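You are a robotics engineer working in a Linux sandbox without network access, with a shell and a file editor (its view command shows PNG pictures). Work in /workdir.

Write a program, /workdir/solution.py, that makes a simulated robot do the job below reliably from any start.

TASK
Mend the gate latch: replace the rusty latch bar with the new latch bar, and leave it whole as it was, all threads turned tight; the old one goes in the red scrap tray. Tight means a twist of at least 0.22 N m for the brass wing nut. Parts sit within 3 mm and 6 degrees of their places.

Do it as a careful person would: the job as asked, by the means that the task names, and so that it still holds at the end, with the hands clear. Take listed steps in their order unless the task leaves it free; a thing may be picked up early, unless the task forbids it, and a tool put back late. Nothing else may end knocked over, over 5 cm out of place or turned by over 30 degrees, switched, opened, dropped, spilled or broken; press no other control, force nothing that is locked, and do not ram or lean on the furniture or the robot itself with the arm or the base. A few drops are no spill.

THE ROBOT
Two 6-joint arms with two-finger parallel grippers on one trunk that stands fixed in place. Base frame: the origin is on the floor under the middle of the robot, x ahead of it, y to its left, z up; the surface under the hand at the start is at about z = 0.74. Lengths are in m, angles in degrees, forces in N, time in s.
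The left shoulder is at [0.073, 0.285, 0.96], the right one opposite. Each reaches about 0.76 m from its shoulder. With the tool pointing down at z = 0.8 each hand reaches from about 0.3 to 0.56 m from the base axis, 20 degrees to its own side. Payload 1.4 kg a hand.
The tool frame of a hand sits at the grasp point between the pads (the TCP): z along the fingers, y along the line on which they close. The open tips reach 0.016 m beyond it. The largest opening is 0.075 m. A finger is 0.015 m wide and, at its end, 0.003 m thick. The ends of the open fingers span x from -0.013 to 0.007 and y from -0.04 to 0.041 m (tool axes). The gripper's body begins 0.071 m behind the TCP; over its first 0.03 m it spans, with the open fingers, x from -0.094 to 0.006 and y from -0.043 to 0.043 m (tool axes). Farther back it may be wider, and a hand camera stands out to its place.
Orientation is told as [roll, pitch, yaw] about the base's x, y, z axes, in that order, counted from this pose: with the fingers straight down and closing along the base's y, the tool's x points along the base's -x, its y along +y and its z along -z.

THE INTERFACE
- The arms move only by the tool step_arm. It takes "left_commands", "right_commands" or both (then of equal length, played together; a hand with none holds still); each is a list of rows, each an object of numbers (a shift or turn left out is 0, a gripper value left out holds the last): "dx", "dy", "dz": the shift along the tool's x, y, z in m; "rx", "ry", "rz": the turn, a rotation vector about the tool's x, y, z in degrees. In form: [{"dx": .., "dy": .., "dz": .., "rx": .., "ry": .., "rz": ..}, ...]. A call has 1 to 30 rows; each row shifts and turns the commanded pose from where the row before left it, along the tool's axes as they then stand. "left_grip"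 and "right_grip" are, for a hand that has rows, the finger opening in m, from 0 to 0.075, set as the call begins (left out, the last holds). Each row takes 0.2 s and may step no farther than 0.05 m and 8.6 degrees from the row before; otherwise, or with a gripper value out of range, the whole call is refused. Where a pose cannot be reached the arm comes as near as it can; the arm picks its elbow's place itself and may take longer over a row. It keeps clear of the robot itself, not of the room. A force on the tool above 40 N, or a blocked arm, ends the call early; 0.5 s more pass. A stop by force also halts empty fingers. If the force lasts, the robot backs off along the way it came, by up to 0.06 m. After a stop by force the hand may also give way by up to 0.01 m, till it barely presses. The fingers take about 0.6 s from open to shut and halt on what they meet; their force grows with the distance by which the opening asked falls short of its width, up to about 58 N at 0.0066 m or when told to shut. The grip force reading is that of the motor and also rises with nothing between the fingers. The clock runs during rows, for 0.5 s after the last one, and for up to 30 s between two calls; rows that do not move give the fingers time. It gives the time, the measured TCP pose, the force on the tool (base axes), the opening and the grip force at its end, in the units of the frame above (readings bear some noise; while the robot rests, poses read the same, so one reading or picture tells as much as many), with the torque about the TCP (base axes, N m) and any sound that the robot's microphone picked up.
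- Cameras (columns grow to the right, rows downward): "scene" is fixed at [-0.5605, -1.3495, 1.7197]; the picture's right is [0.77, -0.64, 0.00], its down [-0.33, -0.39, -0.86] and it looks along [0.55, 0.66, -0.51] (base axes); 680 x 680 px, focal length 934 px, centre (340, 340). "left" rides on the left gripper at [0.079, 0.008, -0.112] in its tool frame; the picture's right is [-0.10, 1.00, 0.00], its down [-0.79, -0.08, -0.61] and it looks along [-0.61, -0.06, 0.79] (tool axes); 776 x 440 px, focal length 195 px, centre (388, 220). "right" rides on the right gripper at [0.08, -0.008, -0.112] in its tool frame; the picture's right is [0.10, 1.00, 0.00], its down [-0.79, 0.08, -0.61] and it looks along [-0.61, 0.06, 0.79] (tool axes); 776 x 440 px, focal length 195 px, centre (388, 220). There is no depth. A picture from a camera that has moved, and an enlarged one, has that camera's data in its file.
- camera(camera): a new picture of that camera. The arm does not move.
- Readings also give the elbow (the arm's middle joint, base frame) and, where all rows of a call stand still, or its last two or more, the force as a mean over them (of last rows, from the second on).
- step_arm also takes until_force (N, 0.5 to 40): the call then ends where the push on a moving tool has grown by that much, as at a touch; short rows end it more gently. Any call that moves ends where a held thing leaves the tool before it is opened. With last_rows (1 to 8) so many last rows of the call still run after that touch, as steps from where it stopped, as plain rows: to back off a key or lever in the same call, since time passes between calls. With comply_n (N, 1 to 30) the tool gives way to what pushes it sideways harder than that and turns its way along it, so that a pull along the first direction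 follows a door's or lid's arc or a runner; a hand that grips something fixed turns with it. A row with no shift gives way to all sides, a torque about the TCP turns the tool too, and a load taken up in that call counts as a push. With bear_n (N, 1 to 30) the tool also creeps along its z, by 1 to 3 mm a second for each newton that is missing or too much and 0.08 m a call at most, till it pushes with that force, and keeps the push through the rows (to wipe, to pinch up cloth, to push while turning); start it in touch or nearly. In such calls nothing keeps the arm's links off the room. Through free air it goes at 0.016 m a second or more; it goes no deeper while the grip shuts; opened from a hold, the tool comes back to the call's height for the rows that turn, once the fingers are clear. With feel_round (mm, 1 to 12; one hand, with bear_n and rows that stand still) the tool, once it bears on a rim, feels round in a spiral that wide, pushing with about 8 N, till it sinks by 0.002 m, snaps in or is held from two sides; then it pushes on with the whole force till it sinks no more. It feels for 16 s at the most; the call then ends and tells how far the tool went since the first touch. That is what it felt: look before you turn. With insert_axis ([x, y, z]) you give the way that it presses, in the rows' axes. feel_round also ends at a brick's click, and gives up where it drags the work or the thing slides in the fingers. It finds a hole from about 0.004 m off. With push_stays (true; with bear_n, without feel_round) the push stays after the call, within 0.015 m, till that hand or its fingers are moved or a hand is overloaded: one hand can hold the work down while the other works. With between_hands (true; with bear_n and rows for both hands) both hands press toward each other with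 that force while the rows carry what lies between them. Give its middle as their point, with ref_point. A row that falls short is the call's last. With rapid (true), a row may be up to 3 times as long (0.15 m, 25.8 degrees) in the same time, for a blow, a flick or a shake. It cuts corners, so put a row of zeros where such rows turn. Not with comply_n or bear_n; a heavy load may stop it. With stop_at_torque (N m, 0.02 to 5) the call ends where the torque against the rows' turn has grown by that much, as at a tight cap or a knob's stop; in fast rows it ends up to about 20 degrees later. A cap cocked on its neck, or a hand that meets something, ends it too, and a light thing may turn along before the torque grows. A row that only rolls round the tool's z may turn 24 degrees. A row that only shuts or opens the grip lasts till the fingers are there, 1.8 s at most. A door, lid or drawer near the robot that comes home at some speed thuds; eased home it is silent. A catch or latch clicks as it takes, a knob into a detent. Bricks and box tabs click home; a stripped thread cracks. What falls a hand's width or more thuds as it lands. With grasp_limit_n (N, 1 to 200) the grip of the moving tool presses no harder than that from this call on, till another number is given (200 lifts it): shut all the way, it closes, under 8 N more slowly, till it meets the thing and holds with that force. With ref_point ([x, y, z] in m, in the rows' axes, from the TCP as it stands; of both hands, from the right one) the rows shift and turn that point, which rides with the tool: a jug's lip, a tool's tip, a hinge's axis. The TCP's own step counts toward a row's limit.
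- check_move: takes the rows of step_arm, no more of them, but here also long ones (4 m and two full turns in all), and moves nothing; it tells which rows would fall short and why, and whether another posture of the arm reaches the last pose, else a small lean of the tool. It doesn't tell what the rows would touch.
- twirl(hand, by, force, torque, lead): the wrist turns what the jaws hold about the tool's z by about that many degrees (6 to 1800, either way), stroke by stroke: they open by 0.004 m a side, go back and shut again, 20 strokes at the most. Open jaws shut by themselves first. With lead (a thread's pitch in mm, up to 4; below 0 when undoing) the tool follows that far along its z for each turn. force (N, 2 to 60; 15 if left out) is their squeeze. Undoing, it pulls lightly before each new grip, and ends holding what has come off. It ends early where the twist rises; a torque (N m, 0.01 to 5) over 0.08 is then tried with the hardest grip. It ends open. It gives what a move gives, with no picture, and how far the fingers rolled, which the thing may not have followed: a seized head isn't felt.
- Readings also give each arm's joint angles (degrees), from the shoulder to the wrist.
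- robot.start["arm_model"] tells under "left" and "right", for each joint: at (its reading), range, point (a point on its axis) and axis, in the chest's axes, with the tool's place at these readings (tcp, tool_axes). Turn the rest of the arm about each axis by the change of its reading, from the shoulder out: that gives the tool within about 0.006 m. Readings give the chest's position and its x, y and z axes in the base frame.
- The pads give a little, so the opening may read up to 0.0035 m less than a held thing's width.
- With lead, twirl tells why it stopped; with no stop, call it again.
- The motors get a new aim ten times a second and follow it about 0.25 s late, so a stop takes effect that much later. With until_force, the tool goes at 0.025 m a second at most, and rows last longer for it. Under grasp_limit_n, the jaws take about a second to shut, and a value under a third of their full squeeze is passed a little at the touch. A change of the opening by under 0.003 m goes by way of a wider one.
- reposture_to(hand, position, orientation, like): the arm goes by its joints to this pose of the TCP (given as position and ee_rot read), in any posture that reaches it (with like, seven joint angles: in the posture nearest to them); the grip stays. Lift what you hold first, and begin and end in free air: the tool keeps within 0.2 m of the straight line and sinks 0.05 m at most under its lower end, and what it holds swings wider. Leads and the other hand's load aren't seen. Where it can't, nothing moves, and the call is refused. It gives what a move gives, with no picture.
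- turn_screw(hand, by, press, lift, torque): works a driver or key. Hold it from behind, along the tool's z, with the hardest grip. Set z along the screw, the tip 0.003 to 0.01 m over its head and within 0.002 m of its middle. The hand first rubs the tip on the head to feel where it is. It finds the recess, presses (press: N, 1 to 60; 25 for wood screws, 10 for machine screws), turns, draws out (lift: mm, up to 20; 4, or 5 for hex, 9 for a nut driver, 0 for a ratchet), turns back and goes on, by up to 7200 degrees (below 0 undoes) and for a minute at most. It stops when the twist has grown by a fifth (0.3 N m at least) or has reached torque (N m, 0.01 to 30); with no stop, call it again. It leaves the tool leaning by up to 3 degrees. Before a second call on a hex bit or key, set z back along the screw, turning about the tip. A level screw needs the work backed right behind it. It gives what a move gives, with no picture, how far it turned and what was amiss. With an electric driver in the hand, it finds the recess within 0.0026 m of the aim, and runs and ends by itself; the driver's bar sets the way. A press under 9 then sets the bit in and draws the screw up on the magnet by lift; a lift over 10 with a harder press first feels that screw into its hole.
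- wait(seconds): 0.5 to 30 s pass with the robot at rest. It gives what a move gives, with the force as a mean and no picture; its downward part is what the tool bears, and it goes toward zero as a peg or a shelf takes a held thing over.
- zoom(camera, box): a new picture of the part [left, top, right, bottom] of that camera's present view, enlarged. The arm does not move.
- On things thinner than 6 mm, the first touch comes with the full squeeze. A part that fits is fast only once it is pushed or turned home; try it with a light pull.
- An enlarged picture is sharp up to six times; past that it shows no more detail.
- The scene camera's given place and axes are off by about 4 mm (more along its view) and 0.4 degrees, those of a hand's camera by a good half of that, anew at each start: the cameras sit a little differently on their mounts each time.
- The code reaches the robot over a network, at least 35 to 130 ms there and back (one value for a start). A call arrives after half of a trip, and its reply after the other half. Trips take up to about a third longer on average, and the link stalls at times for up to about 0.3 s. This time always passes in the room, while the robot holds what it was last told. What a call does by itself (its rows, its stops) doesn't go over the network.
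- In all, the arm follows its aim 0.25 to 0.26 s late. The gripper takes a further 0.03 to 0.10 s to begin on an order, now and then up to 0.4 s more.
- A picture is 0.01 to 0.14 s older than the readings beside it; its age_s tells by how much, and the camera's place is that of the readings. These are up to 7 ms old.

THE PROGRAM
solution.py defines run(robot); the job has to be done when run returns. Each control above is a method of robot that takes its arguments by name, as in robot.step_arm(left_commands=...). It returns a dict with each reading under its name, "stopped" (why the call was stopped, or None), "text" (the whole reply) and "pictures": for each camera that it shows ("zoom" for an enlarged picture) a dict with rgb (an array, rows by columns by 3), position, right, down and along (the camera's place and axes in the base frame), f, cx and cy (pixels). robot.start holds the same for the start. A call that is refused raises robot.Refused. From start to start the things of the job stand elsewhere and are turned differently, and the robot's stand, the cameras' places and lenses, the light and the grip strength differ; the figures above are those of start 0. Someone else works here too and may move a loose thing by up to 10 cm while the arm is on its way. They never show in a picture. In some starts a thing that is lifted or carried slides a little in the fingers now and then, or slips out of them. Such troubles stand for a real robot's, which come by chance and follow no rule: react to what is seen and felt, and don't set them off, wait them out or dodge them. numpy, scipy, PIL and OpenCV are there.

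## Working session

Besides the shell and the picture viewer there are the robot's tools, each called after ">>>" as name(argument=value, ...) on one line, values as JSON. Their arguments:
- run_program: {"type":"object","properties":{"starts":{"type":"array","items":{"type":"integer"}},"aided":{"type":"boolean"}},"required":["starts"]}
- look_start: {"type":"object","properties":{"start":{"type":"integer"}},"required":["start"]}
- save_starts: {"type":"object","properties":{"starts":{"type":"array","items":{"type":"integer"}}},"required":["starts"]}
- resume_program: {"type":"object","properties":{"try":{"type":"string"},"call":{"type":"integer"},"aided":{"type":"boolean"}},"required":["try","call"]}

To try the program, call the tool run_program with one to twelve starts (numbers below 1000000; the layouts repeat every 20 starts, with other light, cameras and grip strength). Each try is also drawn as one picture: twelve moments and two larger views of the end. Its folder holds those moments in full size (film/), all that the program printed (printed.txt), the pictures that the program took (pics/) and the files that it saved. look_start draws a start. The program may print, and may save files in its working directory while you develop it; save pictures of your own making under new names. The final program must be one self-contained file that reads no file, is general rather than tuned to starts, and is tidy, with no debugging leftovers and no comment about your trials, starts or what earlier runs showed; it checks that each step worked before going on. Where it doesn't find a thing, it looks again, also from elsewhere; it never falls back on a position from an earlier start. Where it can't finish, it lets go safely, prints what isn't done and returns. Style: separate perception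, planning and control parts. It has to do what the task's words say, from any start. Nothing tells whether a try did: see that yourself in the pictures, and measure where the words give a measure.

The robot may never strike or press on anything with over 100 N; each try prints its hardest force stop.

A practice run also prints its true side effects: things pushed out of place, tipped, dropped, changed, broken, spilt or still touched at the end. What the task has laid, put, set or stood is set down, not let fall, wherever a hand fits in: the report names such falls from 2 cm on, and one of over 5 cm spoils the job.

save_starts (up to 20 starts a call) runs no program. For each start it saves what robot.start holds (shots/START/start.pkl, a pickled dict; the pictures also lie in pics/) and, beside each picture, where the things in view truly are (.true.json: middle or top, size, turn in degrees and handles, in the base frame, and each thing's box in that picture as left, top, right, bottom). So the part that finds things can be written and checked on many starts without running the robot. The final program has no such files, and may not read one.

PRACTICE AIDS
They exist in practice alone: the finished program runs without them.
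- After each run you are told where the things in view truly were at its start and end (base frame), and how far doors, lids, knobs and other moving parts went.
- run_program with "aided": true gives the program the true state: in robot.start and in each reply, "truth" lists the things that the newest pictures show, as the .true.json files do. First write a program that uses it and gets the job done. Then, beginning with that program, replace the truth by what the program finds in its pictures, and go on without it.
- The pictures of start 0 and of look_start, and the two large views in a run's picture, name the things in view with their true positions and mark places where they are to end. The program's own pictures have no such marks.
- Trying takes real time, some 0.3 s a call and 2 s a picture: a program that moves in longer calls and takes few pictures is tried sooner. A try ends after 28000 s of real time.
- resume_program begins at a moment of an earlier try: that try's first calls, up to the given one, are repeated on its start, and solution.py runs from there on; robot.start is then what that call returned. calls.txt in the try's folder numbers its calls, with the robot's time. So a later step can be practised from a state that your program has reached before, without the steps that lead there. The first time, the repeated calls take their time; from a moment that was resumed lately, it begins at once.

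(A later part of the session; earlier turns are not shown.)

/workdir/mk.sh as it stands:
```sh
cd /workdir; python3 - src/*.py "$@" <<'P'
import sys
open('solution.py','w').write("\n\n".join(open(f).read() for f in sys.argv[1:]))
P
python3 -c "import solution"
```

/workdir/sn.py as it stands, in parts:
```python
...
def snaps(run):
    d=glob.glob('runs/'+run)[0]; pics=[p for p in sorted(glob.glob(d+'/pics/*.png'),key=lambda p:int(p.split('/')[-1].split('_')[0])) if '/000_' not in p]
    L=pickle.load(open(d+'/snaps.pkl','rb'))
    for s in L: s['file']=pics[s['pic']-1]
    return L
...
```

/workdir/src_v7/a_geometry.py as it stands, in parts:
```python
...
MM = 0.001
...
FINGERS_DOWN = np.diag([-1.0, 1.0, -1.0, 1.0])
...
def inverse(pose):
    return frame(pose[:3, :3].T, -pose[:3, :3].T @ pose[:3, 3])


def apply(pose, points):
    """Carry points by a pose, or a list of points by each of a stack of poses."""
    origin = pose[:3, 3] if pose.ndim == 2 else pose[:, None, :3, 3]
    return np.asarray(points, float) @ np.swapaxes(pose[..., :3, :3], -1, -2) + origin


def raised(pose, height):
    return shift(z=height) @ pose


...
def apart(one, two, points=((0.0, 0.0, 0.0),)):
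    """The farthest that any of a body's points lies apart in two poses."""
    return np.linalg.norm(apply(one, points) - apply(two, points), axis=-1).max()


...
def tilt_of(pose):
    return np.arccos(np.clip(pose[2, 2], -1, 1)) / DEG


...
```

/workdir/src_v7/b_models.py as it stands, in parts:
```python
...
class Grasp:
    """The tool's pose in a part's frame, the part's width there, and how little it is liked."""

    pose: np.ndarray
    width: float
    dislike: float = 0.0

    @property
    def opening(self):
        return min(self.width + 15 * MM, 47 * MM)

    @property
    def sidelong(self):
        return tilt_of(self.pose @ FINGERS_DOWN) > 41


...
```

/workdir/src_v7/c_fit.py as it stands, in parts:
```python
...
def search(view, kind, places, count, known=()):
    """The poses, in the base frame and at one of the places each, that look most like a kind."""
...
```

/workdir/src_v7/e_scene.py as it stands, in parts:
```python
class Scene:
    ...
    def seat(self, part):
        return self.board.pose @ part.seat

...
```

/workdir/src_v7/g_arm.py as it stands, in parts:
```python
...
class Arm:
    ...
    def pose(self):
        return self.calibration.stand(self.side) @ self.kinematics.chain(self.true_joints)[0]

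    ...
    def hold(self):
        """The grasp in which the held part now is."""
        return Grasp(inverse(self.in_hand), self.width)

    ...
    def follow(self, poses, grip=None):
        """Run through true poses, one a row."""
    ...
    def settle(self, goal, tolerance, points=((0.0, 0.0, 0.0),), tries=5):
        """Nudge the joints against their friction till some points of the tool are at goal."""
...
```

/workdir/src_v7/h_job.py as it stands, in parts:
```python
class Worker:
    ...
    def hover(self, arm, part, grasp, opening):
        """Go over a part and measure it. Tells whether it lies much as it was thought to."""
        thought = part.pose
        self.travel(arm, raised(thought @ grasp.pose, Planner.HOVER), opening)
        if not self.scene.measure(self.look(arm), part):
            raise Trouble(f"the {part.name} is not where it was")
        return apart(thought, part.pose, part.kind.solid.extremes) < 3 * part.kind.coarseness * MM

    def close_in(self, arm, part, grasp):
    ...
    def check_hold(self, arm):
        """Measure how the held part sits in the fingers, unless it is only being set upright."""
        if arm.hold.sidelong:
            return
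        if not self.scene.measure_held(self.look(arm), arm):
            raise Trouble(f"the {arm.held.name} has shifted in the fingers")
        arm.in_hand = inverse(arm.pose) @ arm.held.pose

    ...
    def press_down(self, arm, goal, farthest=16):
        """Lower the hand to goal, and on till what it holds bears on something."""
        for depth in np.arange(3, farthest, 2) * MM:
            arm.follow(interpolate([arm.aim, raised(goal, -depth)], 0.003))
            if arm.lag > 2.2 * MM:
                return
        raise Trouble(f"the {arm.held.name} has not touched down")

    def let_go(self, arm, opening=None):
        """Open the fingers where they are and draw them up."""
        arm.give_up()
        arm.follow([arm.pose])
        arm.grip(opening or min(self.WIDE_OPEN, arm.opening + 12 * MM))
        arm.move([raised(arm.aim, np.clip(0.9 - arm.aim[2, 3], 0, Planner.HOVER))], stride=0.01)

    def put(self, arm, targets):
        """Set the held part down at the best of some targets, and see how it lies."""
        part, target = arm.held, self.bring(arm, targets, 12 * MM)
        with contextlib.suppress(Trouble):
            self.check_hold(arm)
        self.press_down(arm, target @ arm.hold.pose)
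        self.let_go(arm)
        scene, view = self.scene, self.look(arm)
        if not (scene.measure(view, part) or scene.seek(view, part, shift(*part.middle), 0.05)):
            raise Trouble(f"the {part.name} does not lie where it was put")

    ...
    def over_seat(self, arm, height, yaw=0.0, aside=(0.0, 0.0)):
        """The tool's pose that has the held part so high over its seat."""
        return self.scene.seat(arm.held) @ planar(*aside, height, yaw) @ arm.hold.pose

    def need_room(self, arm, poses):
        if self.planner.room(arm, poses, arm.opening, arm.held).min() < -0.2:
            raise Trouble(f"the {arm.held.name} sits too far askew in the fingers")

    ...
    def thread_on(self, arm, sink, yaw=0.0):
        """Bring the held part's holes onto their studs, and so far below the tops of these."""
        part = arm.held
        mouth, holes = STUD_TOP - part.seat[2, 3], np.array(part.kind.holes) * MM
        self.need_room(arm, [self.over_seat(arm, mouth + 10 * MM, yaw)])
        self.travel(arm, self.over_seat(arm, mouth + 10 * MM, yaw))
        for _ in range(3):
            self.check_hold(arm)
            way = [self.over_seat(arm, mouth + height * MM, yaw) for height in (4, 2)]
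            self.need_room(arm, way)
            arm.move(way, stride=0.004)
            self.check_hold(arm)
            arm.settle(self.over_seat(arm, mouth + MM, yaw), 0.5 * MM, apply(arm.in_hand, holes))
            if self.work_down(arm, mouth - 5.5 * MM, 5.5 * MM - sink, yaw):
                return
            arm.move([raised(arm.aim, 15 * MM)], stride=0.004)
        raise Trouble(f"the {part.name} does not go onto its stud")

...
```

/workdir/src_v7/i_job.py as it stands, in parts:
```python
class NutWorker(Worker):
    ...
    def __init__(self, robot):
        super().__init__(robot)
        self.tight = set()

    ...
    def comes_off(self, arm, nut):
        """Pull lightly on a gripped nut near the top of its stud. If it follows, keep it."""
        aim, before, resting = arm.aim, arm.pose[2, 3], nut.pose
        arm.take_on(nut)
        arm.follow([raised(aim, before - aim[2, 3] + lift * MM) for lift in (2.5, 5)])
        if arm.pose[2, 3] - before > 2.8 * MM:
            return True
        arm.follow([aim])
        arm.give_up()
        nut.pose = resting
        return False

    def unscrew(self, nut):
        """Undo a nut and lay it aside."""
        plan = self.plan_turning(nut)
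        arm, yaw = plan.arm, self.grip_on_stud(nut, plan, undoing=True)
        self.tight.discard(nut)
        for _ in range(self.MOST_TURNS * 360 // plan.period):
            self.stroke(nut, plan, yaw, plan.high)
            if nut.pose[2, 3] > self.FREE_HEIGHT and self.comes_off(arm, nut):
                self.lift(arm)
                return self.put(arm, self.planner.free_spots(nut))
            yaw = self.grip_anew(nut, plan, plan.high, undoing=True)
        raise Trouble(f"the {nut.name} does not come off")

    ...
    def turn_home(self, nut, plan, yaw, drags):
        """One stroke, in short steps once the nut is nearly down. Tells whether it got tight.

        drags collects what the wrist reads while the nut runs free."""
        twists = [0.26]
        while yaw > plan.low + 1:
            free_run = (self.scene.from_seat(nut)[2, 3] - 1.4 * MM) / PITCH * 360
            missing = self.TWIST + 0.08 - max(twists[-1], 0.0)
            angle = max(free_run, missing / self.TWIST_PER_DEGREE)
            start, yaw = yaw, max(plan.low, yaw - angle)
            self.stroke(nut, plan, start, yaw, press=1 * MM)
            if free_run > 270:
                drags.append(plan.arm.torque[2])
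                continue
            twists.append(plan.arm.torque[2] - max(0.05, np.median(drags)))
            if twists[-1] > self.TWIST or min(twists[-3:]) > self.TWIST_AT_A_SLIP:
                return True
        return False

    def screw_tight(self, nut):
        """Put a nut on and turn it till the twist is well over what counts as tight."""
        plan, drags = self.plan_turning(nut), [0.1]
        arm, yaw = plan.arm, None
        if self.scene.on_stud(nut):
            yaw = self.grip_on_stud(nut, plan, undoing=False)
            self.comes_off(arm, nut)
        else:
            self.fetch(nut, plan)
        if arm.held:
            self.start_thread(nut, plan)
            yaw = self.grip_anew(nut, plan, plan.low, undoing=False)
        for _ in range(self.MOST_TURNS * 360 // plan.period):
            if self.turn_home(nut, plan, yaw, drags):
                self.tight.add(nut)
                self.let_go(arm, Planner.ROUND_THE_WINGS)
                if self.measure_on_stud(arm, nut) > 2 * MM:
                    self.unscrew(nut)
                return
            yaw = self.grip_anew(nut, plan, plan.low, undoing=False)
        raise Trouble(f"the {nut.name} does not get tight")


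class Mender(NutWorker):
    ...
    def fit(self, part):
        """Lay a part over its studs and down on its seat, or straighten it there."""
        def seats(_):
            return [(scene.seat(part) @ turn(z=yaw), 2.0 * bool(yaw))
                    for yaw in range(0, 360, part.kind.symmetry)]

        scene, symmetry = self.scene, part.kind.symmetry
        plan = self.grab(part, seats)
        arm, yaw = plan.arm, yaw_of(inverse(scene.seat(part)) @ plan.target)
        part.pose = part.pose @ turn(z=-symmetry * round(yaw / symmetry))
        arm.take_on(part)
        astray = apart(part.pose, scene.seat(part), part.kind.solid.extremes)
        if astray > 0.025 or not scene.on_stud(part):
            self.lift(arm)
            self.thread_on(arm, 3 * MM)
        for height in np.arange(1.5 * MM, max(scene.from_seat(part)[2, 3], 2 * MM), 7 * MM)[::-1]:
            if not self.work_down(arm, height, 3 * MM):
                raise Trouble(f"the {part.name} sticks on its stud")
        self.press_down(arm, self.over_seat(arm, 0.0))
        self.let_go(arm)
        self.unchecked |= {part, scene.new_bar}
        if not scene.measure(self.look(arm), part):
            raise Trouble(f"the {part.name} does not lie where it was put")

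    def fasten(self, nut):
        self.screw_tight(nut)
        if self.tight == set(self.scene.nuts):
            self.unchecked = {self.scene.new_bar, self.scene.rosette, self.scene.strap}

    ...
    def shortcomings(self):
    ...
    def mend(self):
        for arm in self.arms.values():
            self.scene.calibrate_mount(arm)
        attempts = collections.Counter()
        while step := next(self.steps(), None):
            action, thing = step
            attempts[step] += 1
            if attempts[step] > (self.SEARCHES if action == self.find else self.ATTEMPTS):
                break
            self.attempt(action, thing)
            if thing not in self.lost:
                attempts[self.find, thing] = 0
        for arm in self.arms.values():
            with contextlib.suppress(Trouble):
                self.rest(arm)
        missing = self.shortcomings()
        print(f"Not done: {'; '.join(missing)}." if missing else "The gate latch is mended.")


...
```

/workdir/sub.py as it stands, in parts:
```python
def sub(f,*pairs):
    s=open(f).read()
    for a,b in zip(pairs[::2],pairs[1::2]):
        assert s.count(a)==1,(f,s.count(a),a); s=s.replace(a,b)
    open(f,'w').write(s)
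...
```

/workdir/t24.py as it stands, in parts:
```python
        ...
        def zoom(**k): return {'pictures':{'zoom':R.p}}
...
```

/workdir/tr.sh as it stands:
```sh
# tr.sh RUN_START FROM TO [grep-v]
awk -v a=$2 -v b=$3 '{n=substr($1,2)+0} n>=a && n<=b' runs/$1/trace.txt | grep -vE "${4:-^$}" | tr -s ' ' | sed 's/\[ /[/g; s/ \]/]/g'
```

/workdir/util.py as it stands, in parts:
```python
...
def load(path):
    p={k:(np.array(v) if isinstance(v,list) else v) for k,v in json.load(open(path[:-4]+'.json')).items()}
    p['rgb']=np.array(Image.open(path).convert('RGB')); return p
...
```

View /workdir/pics/m.png

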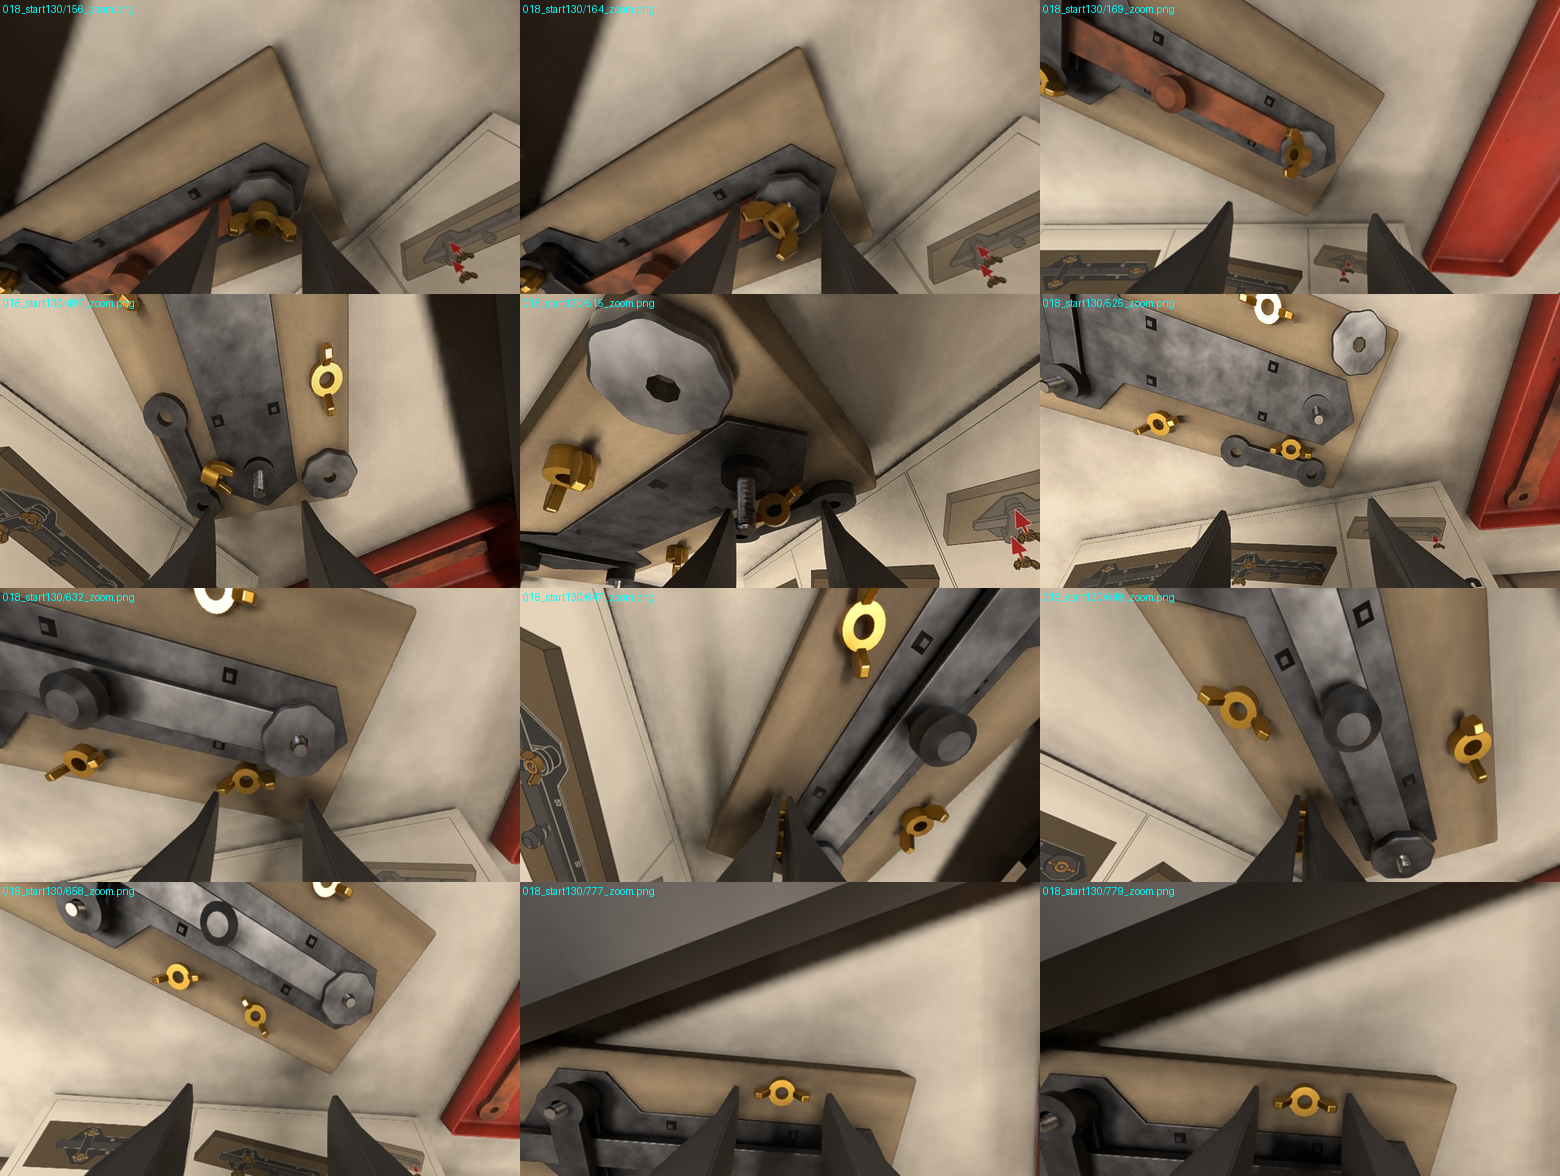

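```bash
cd /workdir && cat dev.py | head -120; grep -n -B2 -A4 "comes_off" runs/017_start90/trace.txt | head -40 | cut -c1-160 | tr -s ' '
```

```text
import pickle as _pk, time as _time, traceback as _tb
np.set_printoptions(suppress=True, linewidth=170, precision=1)
U = np.array([1e3] * 3 + [1 / DEG] * 3)
_local = __import__('os').path.exists('mk.sh')
_out = open('/tmp/trace.txt' if _local else 'trace.txt', 'w')
class Spy:
    me = None
    def __init__(s, robot):
        s.r, s.start, s.Refused, s.log, s.n, s.clock, s.pics = robot, robot.start, robot.Refused, [], 0, 0, 0
        Spy.me = s; s.last = robot.start; s.notes = []; s.snaps = []
    def __getattr__(s, name):
        def call(**kw):
            o = getattr(s.r, name)(**kw); s.n += 1; s.last = o; s.pics += name in ('zoom', 'camera')
            s.clock = o.get('clock', s.clock)
            s.log.append((name, kw, {k: v for k, v in o.items() if k != 'pictures'}))
            if name in ('step_arm', 'twirl', 'wait'):
                ex = [l for l in o['text'].split('\n') if l and not l.startswith(('left_', 'right_', 'chest', 'clock', 'left joints', 'right joints'))]
                if ex: say('!!', ex); s.notes.append(f'[{s.n}] !!' + ex[0][:50])
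            return o
        return call
def say(*a):
    s = Spy.me
    print(f'[{s.n} {s.clock:.0f}s]' if s else '', *a, file=_out, flush=True)
def note(*a):
    say(*a)
    if Spy.me: Spy.me.notes.append(f'[{Spy.me.n}] ' + ' '.join(map(str, a)))
def hook(cls, name, after=None, before=None):
    f = getattr(cls, name)
    def g(*a, **k):
        if before: before(*a, **k)
        r = f(*a, **k)
        if after: after(r, *a, **k)
        return r
    setattr(cls, name, g)
TN = {'rusty bar': 'rusty latch bar', 'new bar': 'new latch bar', 'rosette': 'iron rosette', 'strap': 'guide strap', 'scrap tray': 'red scrap tray', 'leaflet': 'gate latch leaflet', 'latch board': 'latch board'}
def terr(sc, th):
    T = Spy.me.last.get('truth') if Spy.me else None
    if not T or th.pose is None: return ''
    c = th.middle
    ts = [t for t in T if t['name'] == TN.get(th.name, 'brass wing nut') and 'centre' in t]
    if not ts: return ''
    t = min(ts, key=lambda t: np.linalg.norm(c - t['centre']))
    return f"err{(c - t['centre']) * 1e3} yaw{wrap(yaw_of(th.pose) - t.get('yaw', 0), 90):.1f} tilt{t.get('tilt')}"
def rel(sc, th):
    if th.pose is None: return None
    p = sc.from_seat(th) if th.seat is not None else th.pose
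    return np.r_[p[:3, 3] * 1e3, tilt_of(p), yaw_of(p)]
_last = []
hook(Scene, '_judge', lambda r, *a, **k: _last.append((round(r.support, 2), r.count)))
def _snap(tag):
    def f(sc, view, th, *a, **k):
        s = Spy.me
        if s: s.snaps.append(dict(tag=tag, n=s.n, pic=s.pics, name=th.name, pose=view.pose, blinds=[b[1] for b in view.blinds], white=view.white, things={t.name: t.pose for t in sc.parts + [sc.board, sc.tray, sc.leaflet]}, args=a, truth=s.last.get('truth')))
    return f
def _m(tag):
    def f(r, sc, view, th, *a, **k):
        say(' ', tag, th.name, round(r, 2) if tag == 'seek' else r, sorted(_last)[::-1][:3], rel(sc, th), terr(sc, th)); _last.clear()
        if Spy.me and Spy.me.snaps: Spy.me.snaps[-1].update(ok=r, after=th.pose)
    return f
for _n in ('measure', 'seek'): hook(Scene, _n, _m(_n), _snap(_n))
_upd = []
hook(Calibration, 'update', lambda r, c, p, fit, *a, **k: _upd.append(f'{fit.support:.2f}/{fit.count}/{r}'))
def _al(r, sc, arm, view):
    say('  align', arm.side, r, _upd, rel(sc, sc.board), terr(sc, sc.board)); _upd.clear()
hook(Scene, 'align', _al)
hook(Arm, '_send', lambda r, a, poses, grip=None, **k: say('   arm', a.side[0], len(poses), 'at', np.r_[a.pose[:3, 3] * 1e3, hand_angles(a.pose)], 'off', difference(a.pose, a.aim) * U, f'o{a.opening * 1e3:.1f}', 'F', a.force, f'T{a.torque[2]:.2f}'))
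for _n in ('recover', 'start_thread', 'grab', 'put', 'thread_on', 'press_down', 'let_go', 'lift', 'bring'):
    hook(Mender, _n, before=lambda s, *a, _n=_n, **k: say('--', _n, *[getattr(x, 'name', getattr(x, 'side', '')) for x in a]))
hook(Mender, 'attempt', before=lambda s, a, t: say('==', a.__name__, t.name))
hook(Mender, 'comes_off', lambda r, *a: say('  comes_off', r))
hook(Planner, 'turning', lambda r, *a, **k: say('  turning', *((r.arm.side, r.lean, r.period, f'{r.low:.0f} {r.high:.0f} c{r.cost:.1f}') if r else [None])))
hook(Planner, 'transfer', lambda r, s, part, *a, **k: say('  transfer', *((r.arm.side, hand_angles(part.pose @ r.grasp.pose), hand_angles(r.target @ r.grasp.pose), f'c{r.cost:.1f}') if r else [None])))
hook(Trouble, '__init__', before=lambda s, *a: say('TROUBLE', *a))
def go(m):
    m.mend()
def run(robot):
    spy = Spy(robot); t0 = _time.process_time()
    if not _local: _pk.dump(robot.start, open('start.pkl', 'wb'))
    try:
        go(Mender(spy))
    except Exception:
        print(_tb.format_exc()[-700:])
    if not _local:
        _pk.dump(spy.log, open('log.pkl', 'wb')); _pk.dump(spy.snaps, open('snaps.pkl', 'wb'))
    print(' '.join(spy.notes)[-300:]); print(f'calls {spy.n} pics {spy.pics} clock {spy.clock} cpu {_time.process_time() - t0:.0f}')
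161-[128 219s] arm r 12 at [305.3 -1.1 820.6 -0.1 0. 124. ] off [ 0.2 1.7 0.7 0.1 -0.1 -0. ] o34.3 F [1.8 2.3 1.5] T0.00
162-[129 220s] arm r 2 at [304.5 -2.4 824.8 0.1 0.1 124.1] off [-0.6 0.5 -0.9 -0.1 -0. 0.1] o34.3 F [-0.2 0.4 -1.2] T-0.01
163:[129 220s] comes_off True
164-[129 220s] -- lift right
165-[130 221s] arm r 3 at [304.2 -2.7 836.5 -0. 0.1 124.2] off [-0.9 0.1 -1.2 -0.1 -0.1 0.2] o34.3 F [ 0.8 0.4 -1.7] T-0.03
166-[131 221s] align right True ['0.98/192/True'] [ 256. -116.8 740. 0. -112.7] err[ 1. -0.8 0. ] yaw0.3 tilt0
167-[131 221s] measure pivot wing nut True [(0.96, 111)] [ 1. -0.6 22.9 0.2 147. ] err[ 0.3 -0.2 -0.7] yaw0.3 tilt0
--
313-[247 372s] arm r 2 at [ 203. -153.1 822.1 0. 16.3 47.8] off [-0.6 -0.3 -4.7 -0.2 0.2 -0.2] o15.6 F [ 0. -0.4 -6.5] T-0.02
314-[248 372s] arm r 1 at [ 202.7 -153.4 821.7 0. 16.4 47.8] off [-0.9 -0.5 0.6 -0.2 0.3 -0.1] o15.6 F [2.4 0.9 4. ] T0.00
315:[248 372s] comes_off False
316-[249 374s] arm r 1 at [ 202.7 -153.5 821.7 0. 16.4 47.8] off [-1. -0.6 0.6 -0.2 0.3 -0.1] o45.8 F [ 0.4 -0.2 1.6] T-0.03
317-[250 376s] arm r 6 at [ 204.4 -154.7 820.8 0.2 16. -41.9] off [ 0.7 0.8 -0.3 0.2 -0.1 0.1] o45.8 F [ 4. 0.4 -1.5] T0.05
318-[251 376s] align right True ['0.97/171/True'] [ 255.1 -116.7 740. 0. -112.9] err[ 0.1 -0.7 0. ] yaw0.1 tilt0
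319-[251 376s] measure near wing nut True [(0.92, 132)] [ 0.1 -0. 6.7 0.8 -20.6] err[ 0.2 -0.1 0.2] yaw-0.5 tilt0
--
322-[254 380s] arm r 2 at [ 203. -153.4 822.1 0.1 16.2 47.9] off [-0.7 -0.6 -4.7 -0. 0.2 -0.1] o34.5 F [-1.4 -2.8 -6.6] T-0.02
323-[255 381s] arm r 1 at [ 202.8 -153.6 821.8 0.1 16.2 48. ] off [-0.8 -0.8 0.4 -0. 0.2 0. ] o34.5 F [3.6 3.7 2.4] T-0.06
324:[255 381s] comes_off False
325-[256 383s] arm r 1 at [ 202.7 -153.5 821.2 0.1 16.2 48. ] off [-0.9 -0.7 -0.2 -0. 0.2 0. ] o46.4 F [ 0.9 -0.5 1.5] T0.00
326-[257 385s] arm r 7 at [ 203.4 -154.9 821.4 -0.2 15.9 -42.3] off [-0.4 0.5 -0. -0.2 0. -0.2] o46.4 F [ 2.5 1.4 -0.3] T0.09
327-[258 385s] align right True ['0.96/161/True'] [ 255.1 -116.8 740. 0. -112.9] err[ 0.1 -0.8 0. ] yaw0.1 tilt0
328-[258 385s] measure near wing nut True [(0.86, 136)] [ 0.1 0.2 6.8 1.4 69.8] err[ 0.3 -0.3 0.2] yaw-0.1 tilt0
--
331-[261 389s] arm r 2 at [ 202.1 -153.8 822.6 -0. 16.6 47.5] off [-1.5 -1. -4.6 -0.4 0.3 -0.4] o15.6 F [-0.9 -1.9 -6.8] T-0.09
332-[262 390s] arm r 1 at [ 201.7 -154. 822.2 -0. 16.7 47.7] off [-1.9 -1.2 0.5 -0.5 0.4 -0.2] o15.6 F [ 0.4 -0.7 2.3] T-0.01
333:[262 390s] comes_off False
334-[263 391s] arm r 1 at [ 201.4 -154.7 820.4 -0.1 16.6 47.9] off [-2.2 -1.9 -1.3 -0.4 0.3 -0.1] o45.8 F [ 1.7 -0.2 0. ] T0.01
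335-[264 393s] arm r 6 at [ 204.5 -155.3 822.2 0.3 16. -41.9] off [ 0.8 0.2 0.6 0.2 -0.2 0.1] o45.8 F [1. 1.1 0.6] T0.07
336-[265 393s] align right True ['0.96/165/True'] [ 255.1 -116.8 740. 0. -112.9] err[ 0.1 -0.8 0. ] yaw0.1 tilt0
337-[265 393s] measure near wing nut True [(0.93, 132)] [ 0.1 0.1 7. 0.8 159.1] err[ 0.4 -0.3 -0.6] yaw0.2 tilt0
--
340-[268 398s] arm r 2 at [ 203.4 -152.8 823.2 0. 16.3 47.6] off [-0.2 -0. -4.7 -0.2 0.2 -0.3] o34.3 F [-0.4 -0.4 -6. ] T-0.07
341-[269 398s] arm r 1 at [ 203. -153. 822.7 -0.1 16.4 47.8] off [-0.6 -0.2 0.8 -0.3 0.2 -0.1] o34.3 F [0.5 0.4 3.7] T-0.05
342:[269 398s] comes_off False
343-[270 400s] arm r 1 at [ 202.7 -153.1 822.2 -0.1 16.4 47.8] off [-1. -0.3 0.3 -0.3 0.2 -0.1] o46.4 F [ 1.2 -0.5 1.6] T-0.01
344-[271 402s] arm r 7 at [ 204.3 -156. 822.3 -0.1 15.7 -42. ] off [ 0.5 -0.5 0.4 -0.3 -0.1 0.1] o46.4 F [ 3. 1.9 -1. ] T0.06
345-[272 402s] align right True ['0.97/170/True'] [ 255.1 -116.8 740. 0. -112.9] err[ 0.1 -0.8 0. ] yaw0.1 tilt0
346-[272 402s] measure near wing nut True [(0.82, 136)] [ -0.1 0.3 7.4 1.4 -109.9] err[ 0.4 -0.2 -0.2] yaw1.2 tilt0
--
```

```bash
cd /workdir && cat > t63.py <<'E'
import glob,re,numpy as np
R=[]
for f in sorted(glob.glob('runs/01[3-79]_start*/trace.txt')+glob.glob('runs/02*_start*/trace.txt')):
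    arms=[];ctx=''
    for l in open(f):
        if ' == ' in l: ctx=l.split('==')[1].split()[0]
        m=re.search(r'arm (\w) (\d+) at \[(.*?)\] off \[(.*?)\].*F \[(.*?)\]',l)
        if m: arms.append((int(m[2]),np.array(m[3].split(),float),np.array(m[4].split(),float),np.array(m[5].split(),float)))
        if 'comes_off' in l:
            ok='True' in l; a,b=(arms[-2],arms[-1]) if ok else (arms[-3],arms[-2])
            R.append((ok,round(b[1][2]-a[1][2],1),b[3][2],a[2][2],ctx,f.split('/')[1],l.split()[0]))
for ok in (False,True):
    r=sorted(x for x in R if x[0]==ok); v=np.array([x[1] for x in r])
    print(ok,len(r),np.percentile(v,[0,5,25,50,75,95,100]))
    for x in (r[:10] if ok else r[-12:]): print('  ',*x[1:])
E
python3 t63.py
```

```text
False 201 [-0.4  0.   0.2  0.3  0.5  1.   2.5]
   0.9 -2.2 0.3 unscrew 017_start116 [224
   1.0 -9.5 2.0 fasten 016_start80 [567
   1.0 -7.5 -0.2 unscrew 016_start94 [260
   1.0 -7.0 0.9 unscrew 017_start99 [251
   1.0 -6.0 3.0 fasten 017_start83 [687
   1.0 -5.5 -0.9 unscrew 017_start99 [265
   1.0 -3.3 2.9 unscrew 017_start83 [266
   1.1 -4.8 0.7 unscrew 016_start99 [273
   1.2 -4.5 0.8 unscrew 017_start83 [274
   1.3 -5.0 -1.0 unscrew 016_start82 [265
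   1.3 0.5 1.5 unscrew 017_start116 [158
   2.5 -1.0 1.6 unscrew 015_start61 [125
True 92 [2.7   2.955 3.8   4.4   5.    6.08  7.8  ]
   2.7 -1.8 -0.8 unscrew 015_start67 [114
   2.8 -2.7 -0.1 unscrew 015_start79 [115
   2.8 -1.3 -0.5 unscrew 016_start87 [141
   2.9 -1.5 0.9 unscrew 014_start1 [115
   2.9 -1.1 -0.6 unscrew 014_start6 [109
   3.0 -1.4 0.6 unscrew 015_start61 [131
   3.1 -2.3 -0.2 unscrew 016_start80 [100
   3.1 -1.6 -0.1 unscrew 016_start92 [197
   3.1 -1.5 -0.5 unscrew 016_start83 [380
   3.2 -1.7 -0.4 unscrew 015_start65 [102
```

```bash
cd /workdir && sh tr.sh 017_start116 152 168 align | cut -c1-150; sh tr.sh 015_start61 121 131 align | cut -c1-150; grep -l "blocked" runs/*/trace.txt runs/*/printed.txt | head; grep -h "blocked" runs/*/trace.txt | grep '!!' | cut -c1-200
```

```text
[152 215s] arm r 1 at [222.4 -18.1 820.4 -0.1 7.9 47.4] off [0.2 0.4 0.3 -0. -0.1 -0.4] o46.6 F [-1.6 -1.6 0.1] T-0.02
[153 217s] arm r 6 at [222.2 -18.8 821.1 -0.1 8.1 -42.2] off [-0.1 -0.1 1. -0. 0.1 0.] o46.6 F [1.3 2.6 -1.3] T0.02
[154 217s] measure pivot wing nut True [(0.87, 135)] [0.2 -0.1 7. 1.1 -149.2] err[2. -0.6 0.4] yaw-1.0 tilt0
[155 218s] arm r 1 at [222.1 -19. 821.3 -0.1 8.1 -42.6] off [-0.1 -0.3 1.3 0. 0.1 1.4] o15.6 F [1.4 1.8 -0.6] T0.02
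[156 220s] arm r 7 at [222.3 -18.6 821.8 0. 8. 47.5] off [0.1 -0.1 1.5 -0. 0.1 -0.4] o15.6 F [-3.2 -5.8 1.4] T-0.08
[157 221s] arm r 2 at [222.6 -18.6 823.1 0.1 8.1 47.8] off [0.4 -0.1 -3.7 -0. 0.1 -0.] o15.6 F [-0.4 0.9 0.5] T-0.04
[158 222s] arm r 1 at [222.3 -18. 822.1 -0. 8.1 47.9] off [0.1 0.4 1.8 -0.1 0. 0.1] o15.6 F [2. 1.5 2.9] T-0.04
[158 222s] comes_off False
[159 223s] arm r 1 at [221.9 -18.4 821.2 0. 8.2 48.] off [-0.3 0.1 0.9 -0.1 0.1 0.2] o45.7 F [-0.7 -0.7 0.6] T-0.02
[160 225s] arm r 7 at [222.5 -19.1 819.3 -0.1 8. -42.1] off [0.2 -0.4 -1. -0.1 0.1 0.1] o45.7 F [2.4 2.1 -1.9] T0.04
[161 225s] measure pivot wing nut True [(0.94, 129)] [-0.2 -0.1 7.5 0.4 -58.6] err[1.9 -0.6 -0.1] yaw-0.4 tilt0
[162 227s] arm r 1 at [222.3 -19.1 819.2 -0.1 8.1 -42.5] off [-0. -0.3 -1.1 0. 0.1 1.] o34.5 F [1.3 2. 1.3] T-0.05
[163 229s] arm r 7 at [222.8 -17.9 821.3 0. 8. 47.7] off [0.6 0.5 0.7 0.1 -0. -0.1] o34.5 F [1.2 1.6 0.2] T-0.02
[164 230s] arm r 2 at [222.5 -19.2 825.5 -0.1 8.5 48.1] off [0.3 -0.7 -0.9 -0.4 0.3 0.3] o34.5 F [0. 0.4 -2.3] T-0.02
[164 230s] comes_off True
[164 230s] -- lift right
[165 231s] arm r 3 at [222.5 -18.5 838.7 -0. 8. 48.2] off [0.3 -0. 0.3 -0. -0. 0.3] o34.5 F [-1.7 -2.2 -1.7] T-0.01
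[166 231s] measure pivot wing nut True [(0.92, 116)] [-0.4 0.5 25.3 0.7 31.7] err[2.3 -0.1 -1.3] yaw-0.1 tilt0
[166 231s] -- put right 
[166 231s] -- bring right 
[166 231s] transfer right [0.1 7.9 48.2] [0.4 8.6 -13.5] c0.3
[167 235s] arm r 15 at [279.4 -56.5 799.9 0.3 8.6 -13.5] off [-2.3 -1.8 0.1 -0.1 0.1 0.] o34.5 F [-0.5 0.1 0.6] T-0.02
[168 235s] measure pivot wing nut True [(0.96, 116)] [50.8 45.6 -12.2 0.6 -30.] err[1.3 -1. -0.8] yaw0.1 tilt1
[168 235s] -- press_down right 
[121 210s] arm r 1 at [394.6 -9.3 816.5 -0.2 -0.1 -63.1] off [-0.7 -1.6 -2.3 -0.2 0.1 -0.1] o45.4 F [-0.5 0.3 -1.3] T-0.02
[122 212s] arm r 1 at [395.6 -8. 820. -0.2 -0. -62.9] off [0.3 -0.3 1.2 -0.1 0.1 0.1] o34.6 F [0.5 0.7 0.1] T-0.03
[123 214s] arm r 12 at [397.1 -8.6 821.1 -0.2 -0.3 116.] off [0.5 1.8 1.6 0.3 -0. -0.3] o34.6 F [3.4 3.5 0.8] T-0.02
[124 216s] arm r 2 at [396.5 -8.4 823.6 0.1 -0.2 116.] off [-0.1 2. -2.4 0.2 0.1 -0.3] o34.6 F [-1. -1.2 -1.] T-0.04
[125 216s] arm r 1 at [396.3 -8.4 820.2 -0.1 -0.2 116.3] off [-0.3 2. 0.7 0.2 -0. 0.] o34.6 F [-0.4 -1.1 1.8] T-0.03
[125 216s] comes_off False
[126 218s] arm r 1 at [395.4 -9.4 819.2 0.1 -0.1 116.3] off [-1.2 1. -0.2 0. 0.1 0.] o45.4 F [1.1 0.1 1.1] T-0.05
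[127 221s] arm r 13 at [395.2 -7.7 817.8 -0.3 -0.2 -63.9] off [-0.1 -0. -1.7 -0.3 0.2 -0.2] o45.4 F [1.7 0.7 -0.1] T0.07
[128 221s] measure pivot wing nut True [(0.89, 129)] [-0.2 -0.4 6.9 0.1 -42.8] err[0.7 1.3 -0.7] yaw1.2 tilt0
[129 222s] arm r 1 at [395.6 -9.2 817.8 -0.2 -0.3 -64.] off [0.4 -1.5 -1.4 -0.4 0. 0.8] o34.6 F [-0.2 0.2 0.5] T0.05
[130 226s] arm r 13 at [397.2 -7.8 820.4 -0.2 -0.5 116.4] off [0.6 2.5 0.6 0.5 0.1 0.1] o34.6 F [4.7 5.1 1.3] T-0.06
[131 226s] arm r 2 at [396.1 -8.9 823.4 0.4 -0.2 116.4] off [-0.5 1.5 -1.8 -0. 0.5 0.1] o34.6 F [-3.5 -3.6 -1.4] T0.00
[131 226s] comes_off True
[131 226s] -- lift right
runs/018_start130/printed.txt
```

```bash
cd /workdir && cat > solution.py <<'E'
def run(robot):
    s = robot.start
    print(s["stopped"], [s[k] for k in ("right_position", "right_ee_rot", "right_wrist_force", "right_opening")])
    robot.zoom(camera="scene", box=[140, 60, 600, 520])
E
```

```text
(no output)
```

>>> resume_program(try="018_start130", call=598)

```text
start 130: the program ran to its end; ended at 899 s after 1 calls; force stops 0; side effects: latch nut is still touched; gate latch leaflet is still touched; picture: runs/019_start130/film.png
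truly, at the start (base frame, m): latch board middle [0.241, -0.116, 0.772], turned -112.0 degrees; new latch bar middle [0.314, -0.42, 0.758], turned -37.0 degrees; iron rosette middle [0.287, 0.001, 0.789], turned -112.0 degrees; guide strap middle [0.221, -0.167, 0.79], turned -22.0 degrees; brass wing nut middle [0.287, 0.001, 0.803], turned -112.0 degrees; brass wing nut middle [0.189, -0.154, 0.805], turned -112.0 degrees; brass wing nut middle [0.252, -0.179, 0.805], turned -112.0 degrees; rusty latch bar middle [0.245, -0.106, 0.795], turned -112.0 degrees; red scrap tray top [0.29, 0.215, 0.744], turned -90.0 degrees; gate latch leaflet middle [0.467, -0.081, 0.888], turned -85.0 degrees; red scrap tray middle [0.29, 0.215, 0.755], turned -90.0 degrees
truly, at the end (base frame, m): latch board middle [0.254, -0.117, 0.772], turned -113.0 degrees; new latch bar middle [0.258, -0.108, 0.795], turned -113.0 degrees; iron rosette middle [0.302, -0.001, 0.789], turned -113.0 degrees; guide strap middle [0.232, -0.168, 0.79], turned -22.0 degrees; brass wing nut middle [0.326, -0.065, 0.785], turned -143.0 degrees; brass wing nut middle [0.236, -0.029, 0.778], turned -113.0 degrees; brass wing nut middle [0.3, -0.127, 0.778], turned -83.0 degrees; rusty latch bar middle [0.298, 0.21, 0.762], turned -180.0 degrees; red scrap tray top [0.29, 0.215, 0.744], turned -90.0 degrees; gate latch leaflet middle [0.512, -0.075, 0.894], turned -90.0 degrees; red scrap tray middle [0.29, 0.215, 0.755], turned -90.0 degrees; beeswax candle middle [0.185, 0.464, 0.783], turned -90.0 degrees; beeswax candle middle [0.185, 0.512, 0.783], turned -90.0 degrees
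stopped in row 7 (right hand): the arm was blocked (forearm on something outside); the commanded pose is now the measured one [[0.3229, -0.0703, 0.8113], [-2.5, 26.5, 36.3], [0.5, 0.0, 0.2], 0.0035]
```

```bash
cd /workdir && grep -n "sidelong" src/*.py | cut -c1-140; cat > e.py <<'E'
from sub import *
sub('src/b_models.py',
'''    @property
    def sidelong(self):
        return tilt_of(self.pose @ FINGERS_DOWN) > 41
''','''    @property
    def makeshift(self):
        """Whether it is from the side or by a wing: the fingers then hide most of the part."""
        return tilt_of(self.pose @ FINGERS_DOWN) > 41 or self.width < 6 * MM
''')
sub('src/h_job.py',
'''        """Measure how the held part sits in the fingers, unless it is only being set upright."""
        if arm.hold.sidelong:
''','''        """Measure how the held part sits in the fingers, if these let it be seen."""
        if arm.hold.makeshift:
''',
'''        return apart(thought, part.pose, part.kind.solid.extremes) < 3 * part.kind.coarseness * MM
''','''        return (apart(thought, part.pose, part.kind.solid.extremes) < 3 * part.kind.coarseness * MM
                and tilt_of(part.pose @ inverse(thought)) < 6)
''',
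'''    def put(self, arm, targets):
''','''    def set_down(self, arm, target):
        """Lower the held part to a target just below it, and let go."""
        self.need_room(arm, [raised(target @ arm.hold.pose, 5 * MM)])
        self.press_down(arm, target @ arm.hold.pose)
        self.let_go(arm)

    def put(self, arm, targets):
''',
'''        self.press_down(arm, target @ arm.hold.pose)
        self.let_go(arm)
        scene, view''','''        self.set_down(arm, target)
        scene, view''',
'''            arm.settle(self.over_seat(arm, mouth + MM, yaw), 0.5 * MM, apply(arm.in_hand, holes))
''','''            self.need_room(arm, [self.over_seat(arm, mouth + 2 * MM, yaw)])
            arm.settle(self.over_seat(arm, mouth + MM, yaw), 0.5 * MM, apply(arm.in_hand, holes))
''')
sub('src/i_job.py',
'''        self.press_down(arm, self.over_seat(arm, 0.0))
        self.let_go(arm)
''','''        self.set_down(arm, scene.seat(part))
''',
'''        """Pull lightly on a gripped nut near the top of its stud. If it follows, keep it."""
''','''        """Pull lightly on a gripped nut, and a little more if in doubt. If it follows, keep it."""
''',
'''        arm.follow([raised(aim, before - aim[2, 3] + lift * MM) for lift in (2.5, 5)])
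        if arm.pose[2, 3] - before > 2.8 * MM:
            return True
''','''        for pulls in ((2.5, 5), (7.5,)):
            arm.follow([raised(aim, before - aim[2, 3] + pull * MM) for pull in pulls])
            rise = arm.pose[2, 3] - before
            if rise > 2.8 * MM:
                return True
            if rise < 1.3 * MM:
                break
''')
E
python3 e.py; awk 'length>100{print FILENAME": "FNR": "$0}' src/*.py; sh go.sh
cat > t64.py <<'E'
import glob,pickle,collections
from solution import *
D=collections.defaultdict(list)
for f in sorted(glob.glob('runs/01[67]_start*/snaps.pkl')):
    for s in pickle.load(open(f,'rb')):
        if s['tag']=='measure' and s.get('ok') and s['things'][s['name']] is not None:
            D[s['name'].split()[-1]].append((round(tilt_of(s['after']@inverse(s['things'][s['name']])),1),f.split('/')[1],s['n'],len(s['args'])))
for k,v in D.items():
    v.sort(); print(k,len(v),np.percentile([x[0] for x in v],[50,95,99]),[x for x in v if x[0]>5][-10:])
E
python3 t64.py
```

```text
src/b_models.py:91:    def sidelong(self):
src/b_models.py:111:def sidelong_grasps(x, z, height, yaws, width, dislike=0.0):
src/b_models.py:139:    sidelong: list = ()          # its grasps when it has toppled
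src/b_models.py:165:         grasps=BAR_GRASPS, sidelong=sidelong_grasps(100, 26, 11, (90, 270), 22))
src/b_models.py:179:           sidelong=sidelong_grasps(0, 12, 8.5, (90, 270), 35.7)
src/b_models.py:180:           + sidelong_grasps(0, 7.5, 8.5, (0, 180), 13.5, 3.0))
src/b_models.py:202:        return bool(self.kind.sidelong) and tilt_of(self.pose) > 45
src/f_plan.py:271:        grasps = grasps or (part.kind.sidelong if part.toppled else part.kind.grasps)
src/h_job.py:158:        if arm.hold.sidelong:
0 OK 1140s p174 cpu16 (-0.21, 508) [] {}
010_start25 [-0.1 -2.2 -0.3] 1 1 1 2 1 1 2 S1 2 2 2 1 2 1 2 1
      [-0.3  0.4 -0.1 -0.2  0.1  2.2] [-0.2  0.2  0.2 -1.2 -0.8 -0.5]
010_start30 13 0.98 [-2.1  5.4  0. ] old [ 6.8  6.6 -9.7]
nut 2783 [0.5 1.3 2. ] [(np.float64(6.2), '017_start99', 598, 3), (np.float64(6.8), '017_start99', 600, 3)]
strap 397 [0.3   1.3   3.024] [(np.float64(5.7), '017_start90', 535, 2), (np.float64(6.5), '017_start90', 385, 2), (np.float64(8.9), '017_start90', 529, 2)]
rosette 401 [0.4 2.1 3.6] [(np.float64(5.1), '017_start90', 496, 2), (np.float64(9.5), '017_start116', 373, 2)]
bar 472 [0.1   0.7   1.687] [(np.float64(10.4), '017_start99', 418, 3), (np.float64(10.5), '017_start99', 383, 3)]
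```

```bash
cd /workdir && grep -n "tight" mock.py dev.py | cut -c1-160; cat > e.py <<'E'
from sub import *
sub('src/i_job.py',
'self.tight = set()','self.tight = {}',
'self.tight.discard(nut)','self.tight.pop(nut, None)',
'''        """One stroke, in short steps once the nut is nearly down. Tells whether it got tight.
''','''        """One stroke, in short steps once the nut is nearly down. If it got tight, the twist.
''',
'''                return True
        return False

    def screw_tight''','''                return max(twists)
        return None

    def screw_tight''',
'''            if self.turn_home(nut, plan, yaw, drags):
                self.tight.add(nut)
''','''            if twist := self.turn_home(nut, plan, yaw, drags):
                self.tight[nut] = twist
''',
'if self.tight == set(self.scene.nuts):','if set(self.tight) == set(self.scene.nuts):',
'''        missing = self.shortcomings()
''','''        for nut, twist in self.tight.items():
            print(f"The {nut.name} took a twist of {twist:.2f} N m.")
        missing = self.shortcomings()
''')
E
python3 e.py; awk 'length>100{print FILENAME": "FNR": "$0}' src/*.py; sh go.sh; SLIP=.01 MOVE=1 TO=300 timeout 500 sh par.sh mock.py 2>&1 | cut -c1-110 | tail -24
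```

```text
0 OK 1140s p174 cpu16 (-0.21, 508) [] {'The pivot wing nut took a twist of 0.46 N m.': 1, 'The near wing nut took a twist of 0.46 N m.': 1, 'The far wing nut took a twist of 0.46 N m.': 1}
010_start25 [-0.1 -2.2 -0.3] 1 1 1 2 1 1 2 S1 2 2 2 1 2 1 2 1
      [-0.3  0.4 -0.1 -0.2  0.1  2.2] [-0.2  0.2  0.2 -1.2 -0.8 -0.5]
010_start30 13 0.98 [-2.1  5.4  0. ] old [ 6.8  6.6 -9.7]
0 OK 1159s p180 cpu17 (-0.19, 615) ['slip pivot wing nut tilt0', 'moved'] {'the pivot wing nut has slipped out
1 OK 1142s p176 cpu17 (-0.14, 494) ['moved'] {'the new bar is not where it was.': 1, 'The pivot wing nut took 
2 OK 1180s p182 cpu40 (-0.86, 539) ['fall near wing nut 50', 'slip near wing nut tilt123', 'moved'] {'the near
3 OK 1173s p180 cpu19 (-0.21, 514) ['slip strap tilt0', 'moved'] {'the strap has slipped out of the fingers.':
4 OK 1182s p182 cpu34 (-0.17, 638) ['fall near wing nut 25', 'slip near wing nut tilt90', 'moved'] {'the near 
5 OK 1266s p208 cpu22 (-0.15, 700) ['fall pivot wing nut 47', 'slip pivot wing nut tilt0', 'moved'] {'the pivo
6 OK 1150s p181 cpu19 (-0.15, 636) ['fall rusty bar 47', 'slip rusty bar tilt0', 'moved'] {'the rusty bar has 
7 OK 1184s p182 cpu33 (-0.36, 569) ['fall pivot wing nut 46', 'slip pivot wing nut tilt90', 'moved'] {'the piv
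8 OK 1189s p190 cpu20 (-0.08, 646) ['moved', 'slip new bar tilt0'] {'the new bar is not where it was.': 1, 'th
9 OK 1437s p244 cpu23 (-0.23, 810) ['fall near wing nut 47', 'slip near wing nut tilt90', 'moved'] {'the near 
10 FAIL 672s p108 cpu23 (-0.12, 565) ['slid', 'fall rusty bar 91', 'slip rusty bar tilt95'] {'the rusty bar ha
11 OK 1168s p181 cpu18 (-0.13, 631) ['moved', 'fall strap 33', 'slip strap tilt0'] {'the new bar is not where 
12 OK 1327s p212 cpu18 (-0.22, 746) ['slid', 'slip pivot wing nut tilt0', 'moved'] {'the pivot wing nut has sl
13 OK 1152s p179 cpu19 (-0.23, 523) ['slip pivot wing nut tilt0', 'moved'] {'the pivot wing nut has slipped ou
14 OK 1158s p180 cpu20 (-0.3, 612) ['slip near wing nut tilt0', 'moved'] {'the near wing nut has slipped out o
15 OK 1155s p178 cpu20 (-0.14, 503) ['slip strap tilt0', 'moved'] {'the strap has slipped out of the fingers.'
16 OK 1269s p206 cpu20 (-0.27, 565) ['slip strap tilt0', 'moved'] {'the strap has slipped out of the fingers.'
17 OK 1150s p179 cpu17 (-0.16, 521) ['slip far wing nut tilt0', 'moved'] {'the far wing nut has slipped out of
18 OK 1147s p178 cpu17 (-0.12, 605) ['fall pivot wing nut 47', 'slip pivot wing nut tilt0', 'moved'] {'the piv
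19 OK 1207s p186 cpu41 (-0.22, 597) ['moved', 'fall pivot wing nut 25', 'slip pivot wing nut tilt90'] {'the ne
```

```bash
cd /workdir && SLIP=.01 MOVE=1 python3 mock.py 10 | cut -c1-700; grep -E "seek rusty|TROUBLE" /tmp/trace.txt | head -5 | tr -s ' '; grep -n -A14 "def slip\|def drop\|def land" mock.py | head -50 | cut -c1-200
```

```text
10 FAIL 672s p108 cpu23 (-0.12, 565) ['slid', 'fall rusty bar 91', 'slip rusty bar tilt95'] {'the rusty bar has slipped out of the fingers.': 1, 'no arm has room to take the rusty bar.': 9, 'Not done: the rusty bar is not in the scrap tray; the new bar is not in its place; the rosette is not in its place; the strap is not in its place; the pivot wing nut is not in its place; the near wing': 1}
27:    def land(w,p):
28-        pose=p.pose; fall=-w.floor(p,pose)
29-        if fall>.02: w.ev.append(f'fall {p.name} {fall*1e3:.0f}')
30-        roll=0
31-        if tilt_of(pose)>45 or fall>.02: roll=tilt_of(p.kind.rests[w.rng.integers(len(p.kind.rests)) if tilt_of(pose)<45 else 1])
32-        if tilt_of(pose)>80 and fall<=.02: new=pose
33-        else:
34-          for i in range(200):
35-            yaw=np.arctan2(pose[1,0],pose[0,0])/DEG; j=(fall>.02)*(1+i/5)
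36-            new=planar(*(pose[:2,3]+j*w.rng.normal(size=2)*.012),pose[2,3],yaw+j*w.rng.normal()*(60 if p.kind is NUT else 8))@turn(x=roll)
37-            if not j or w.sc.clearance(p,raised(new,w.floor(p,new)+MM))>0: break
38-        p.pose=raised(new,w.floor(p,new))
39-        if w.sc.on_stud(p): p.pose[:2,3]=w.sc.seat(p)[:2,3]
40-    def step_arm(w,rapid=False,**kw):
41-        side=[k for k in kw if k.endswith('commands')][0].split('_')[0]; A=w.A[side]; sc=w.sc; text=''; stopped=None; rows=kw[side+'_commands']; g=kw.get(side+'_grip')
```

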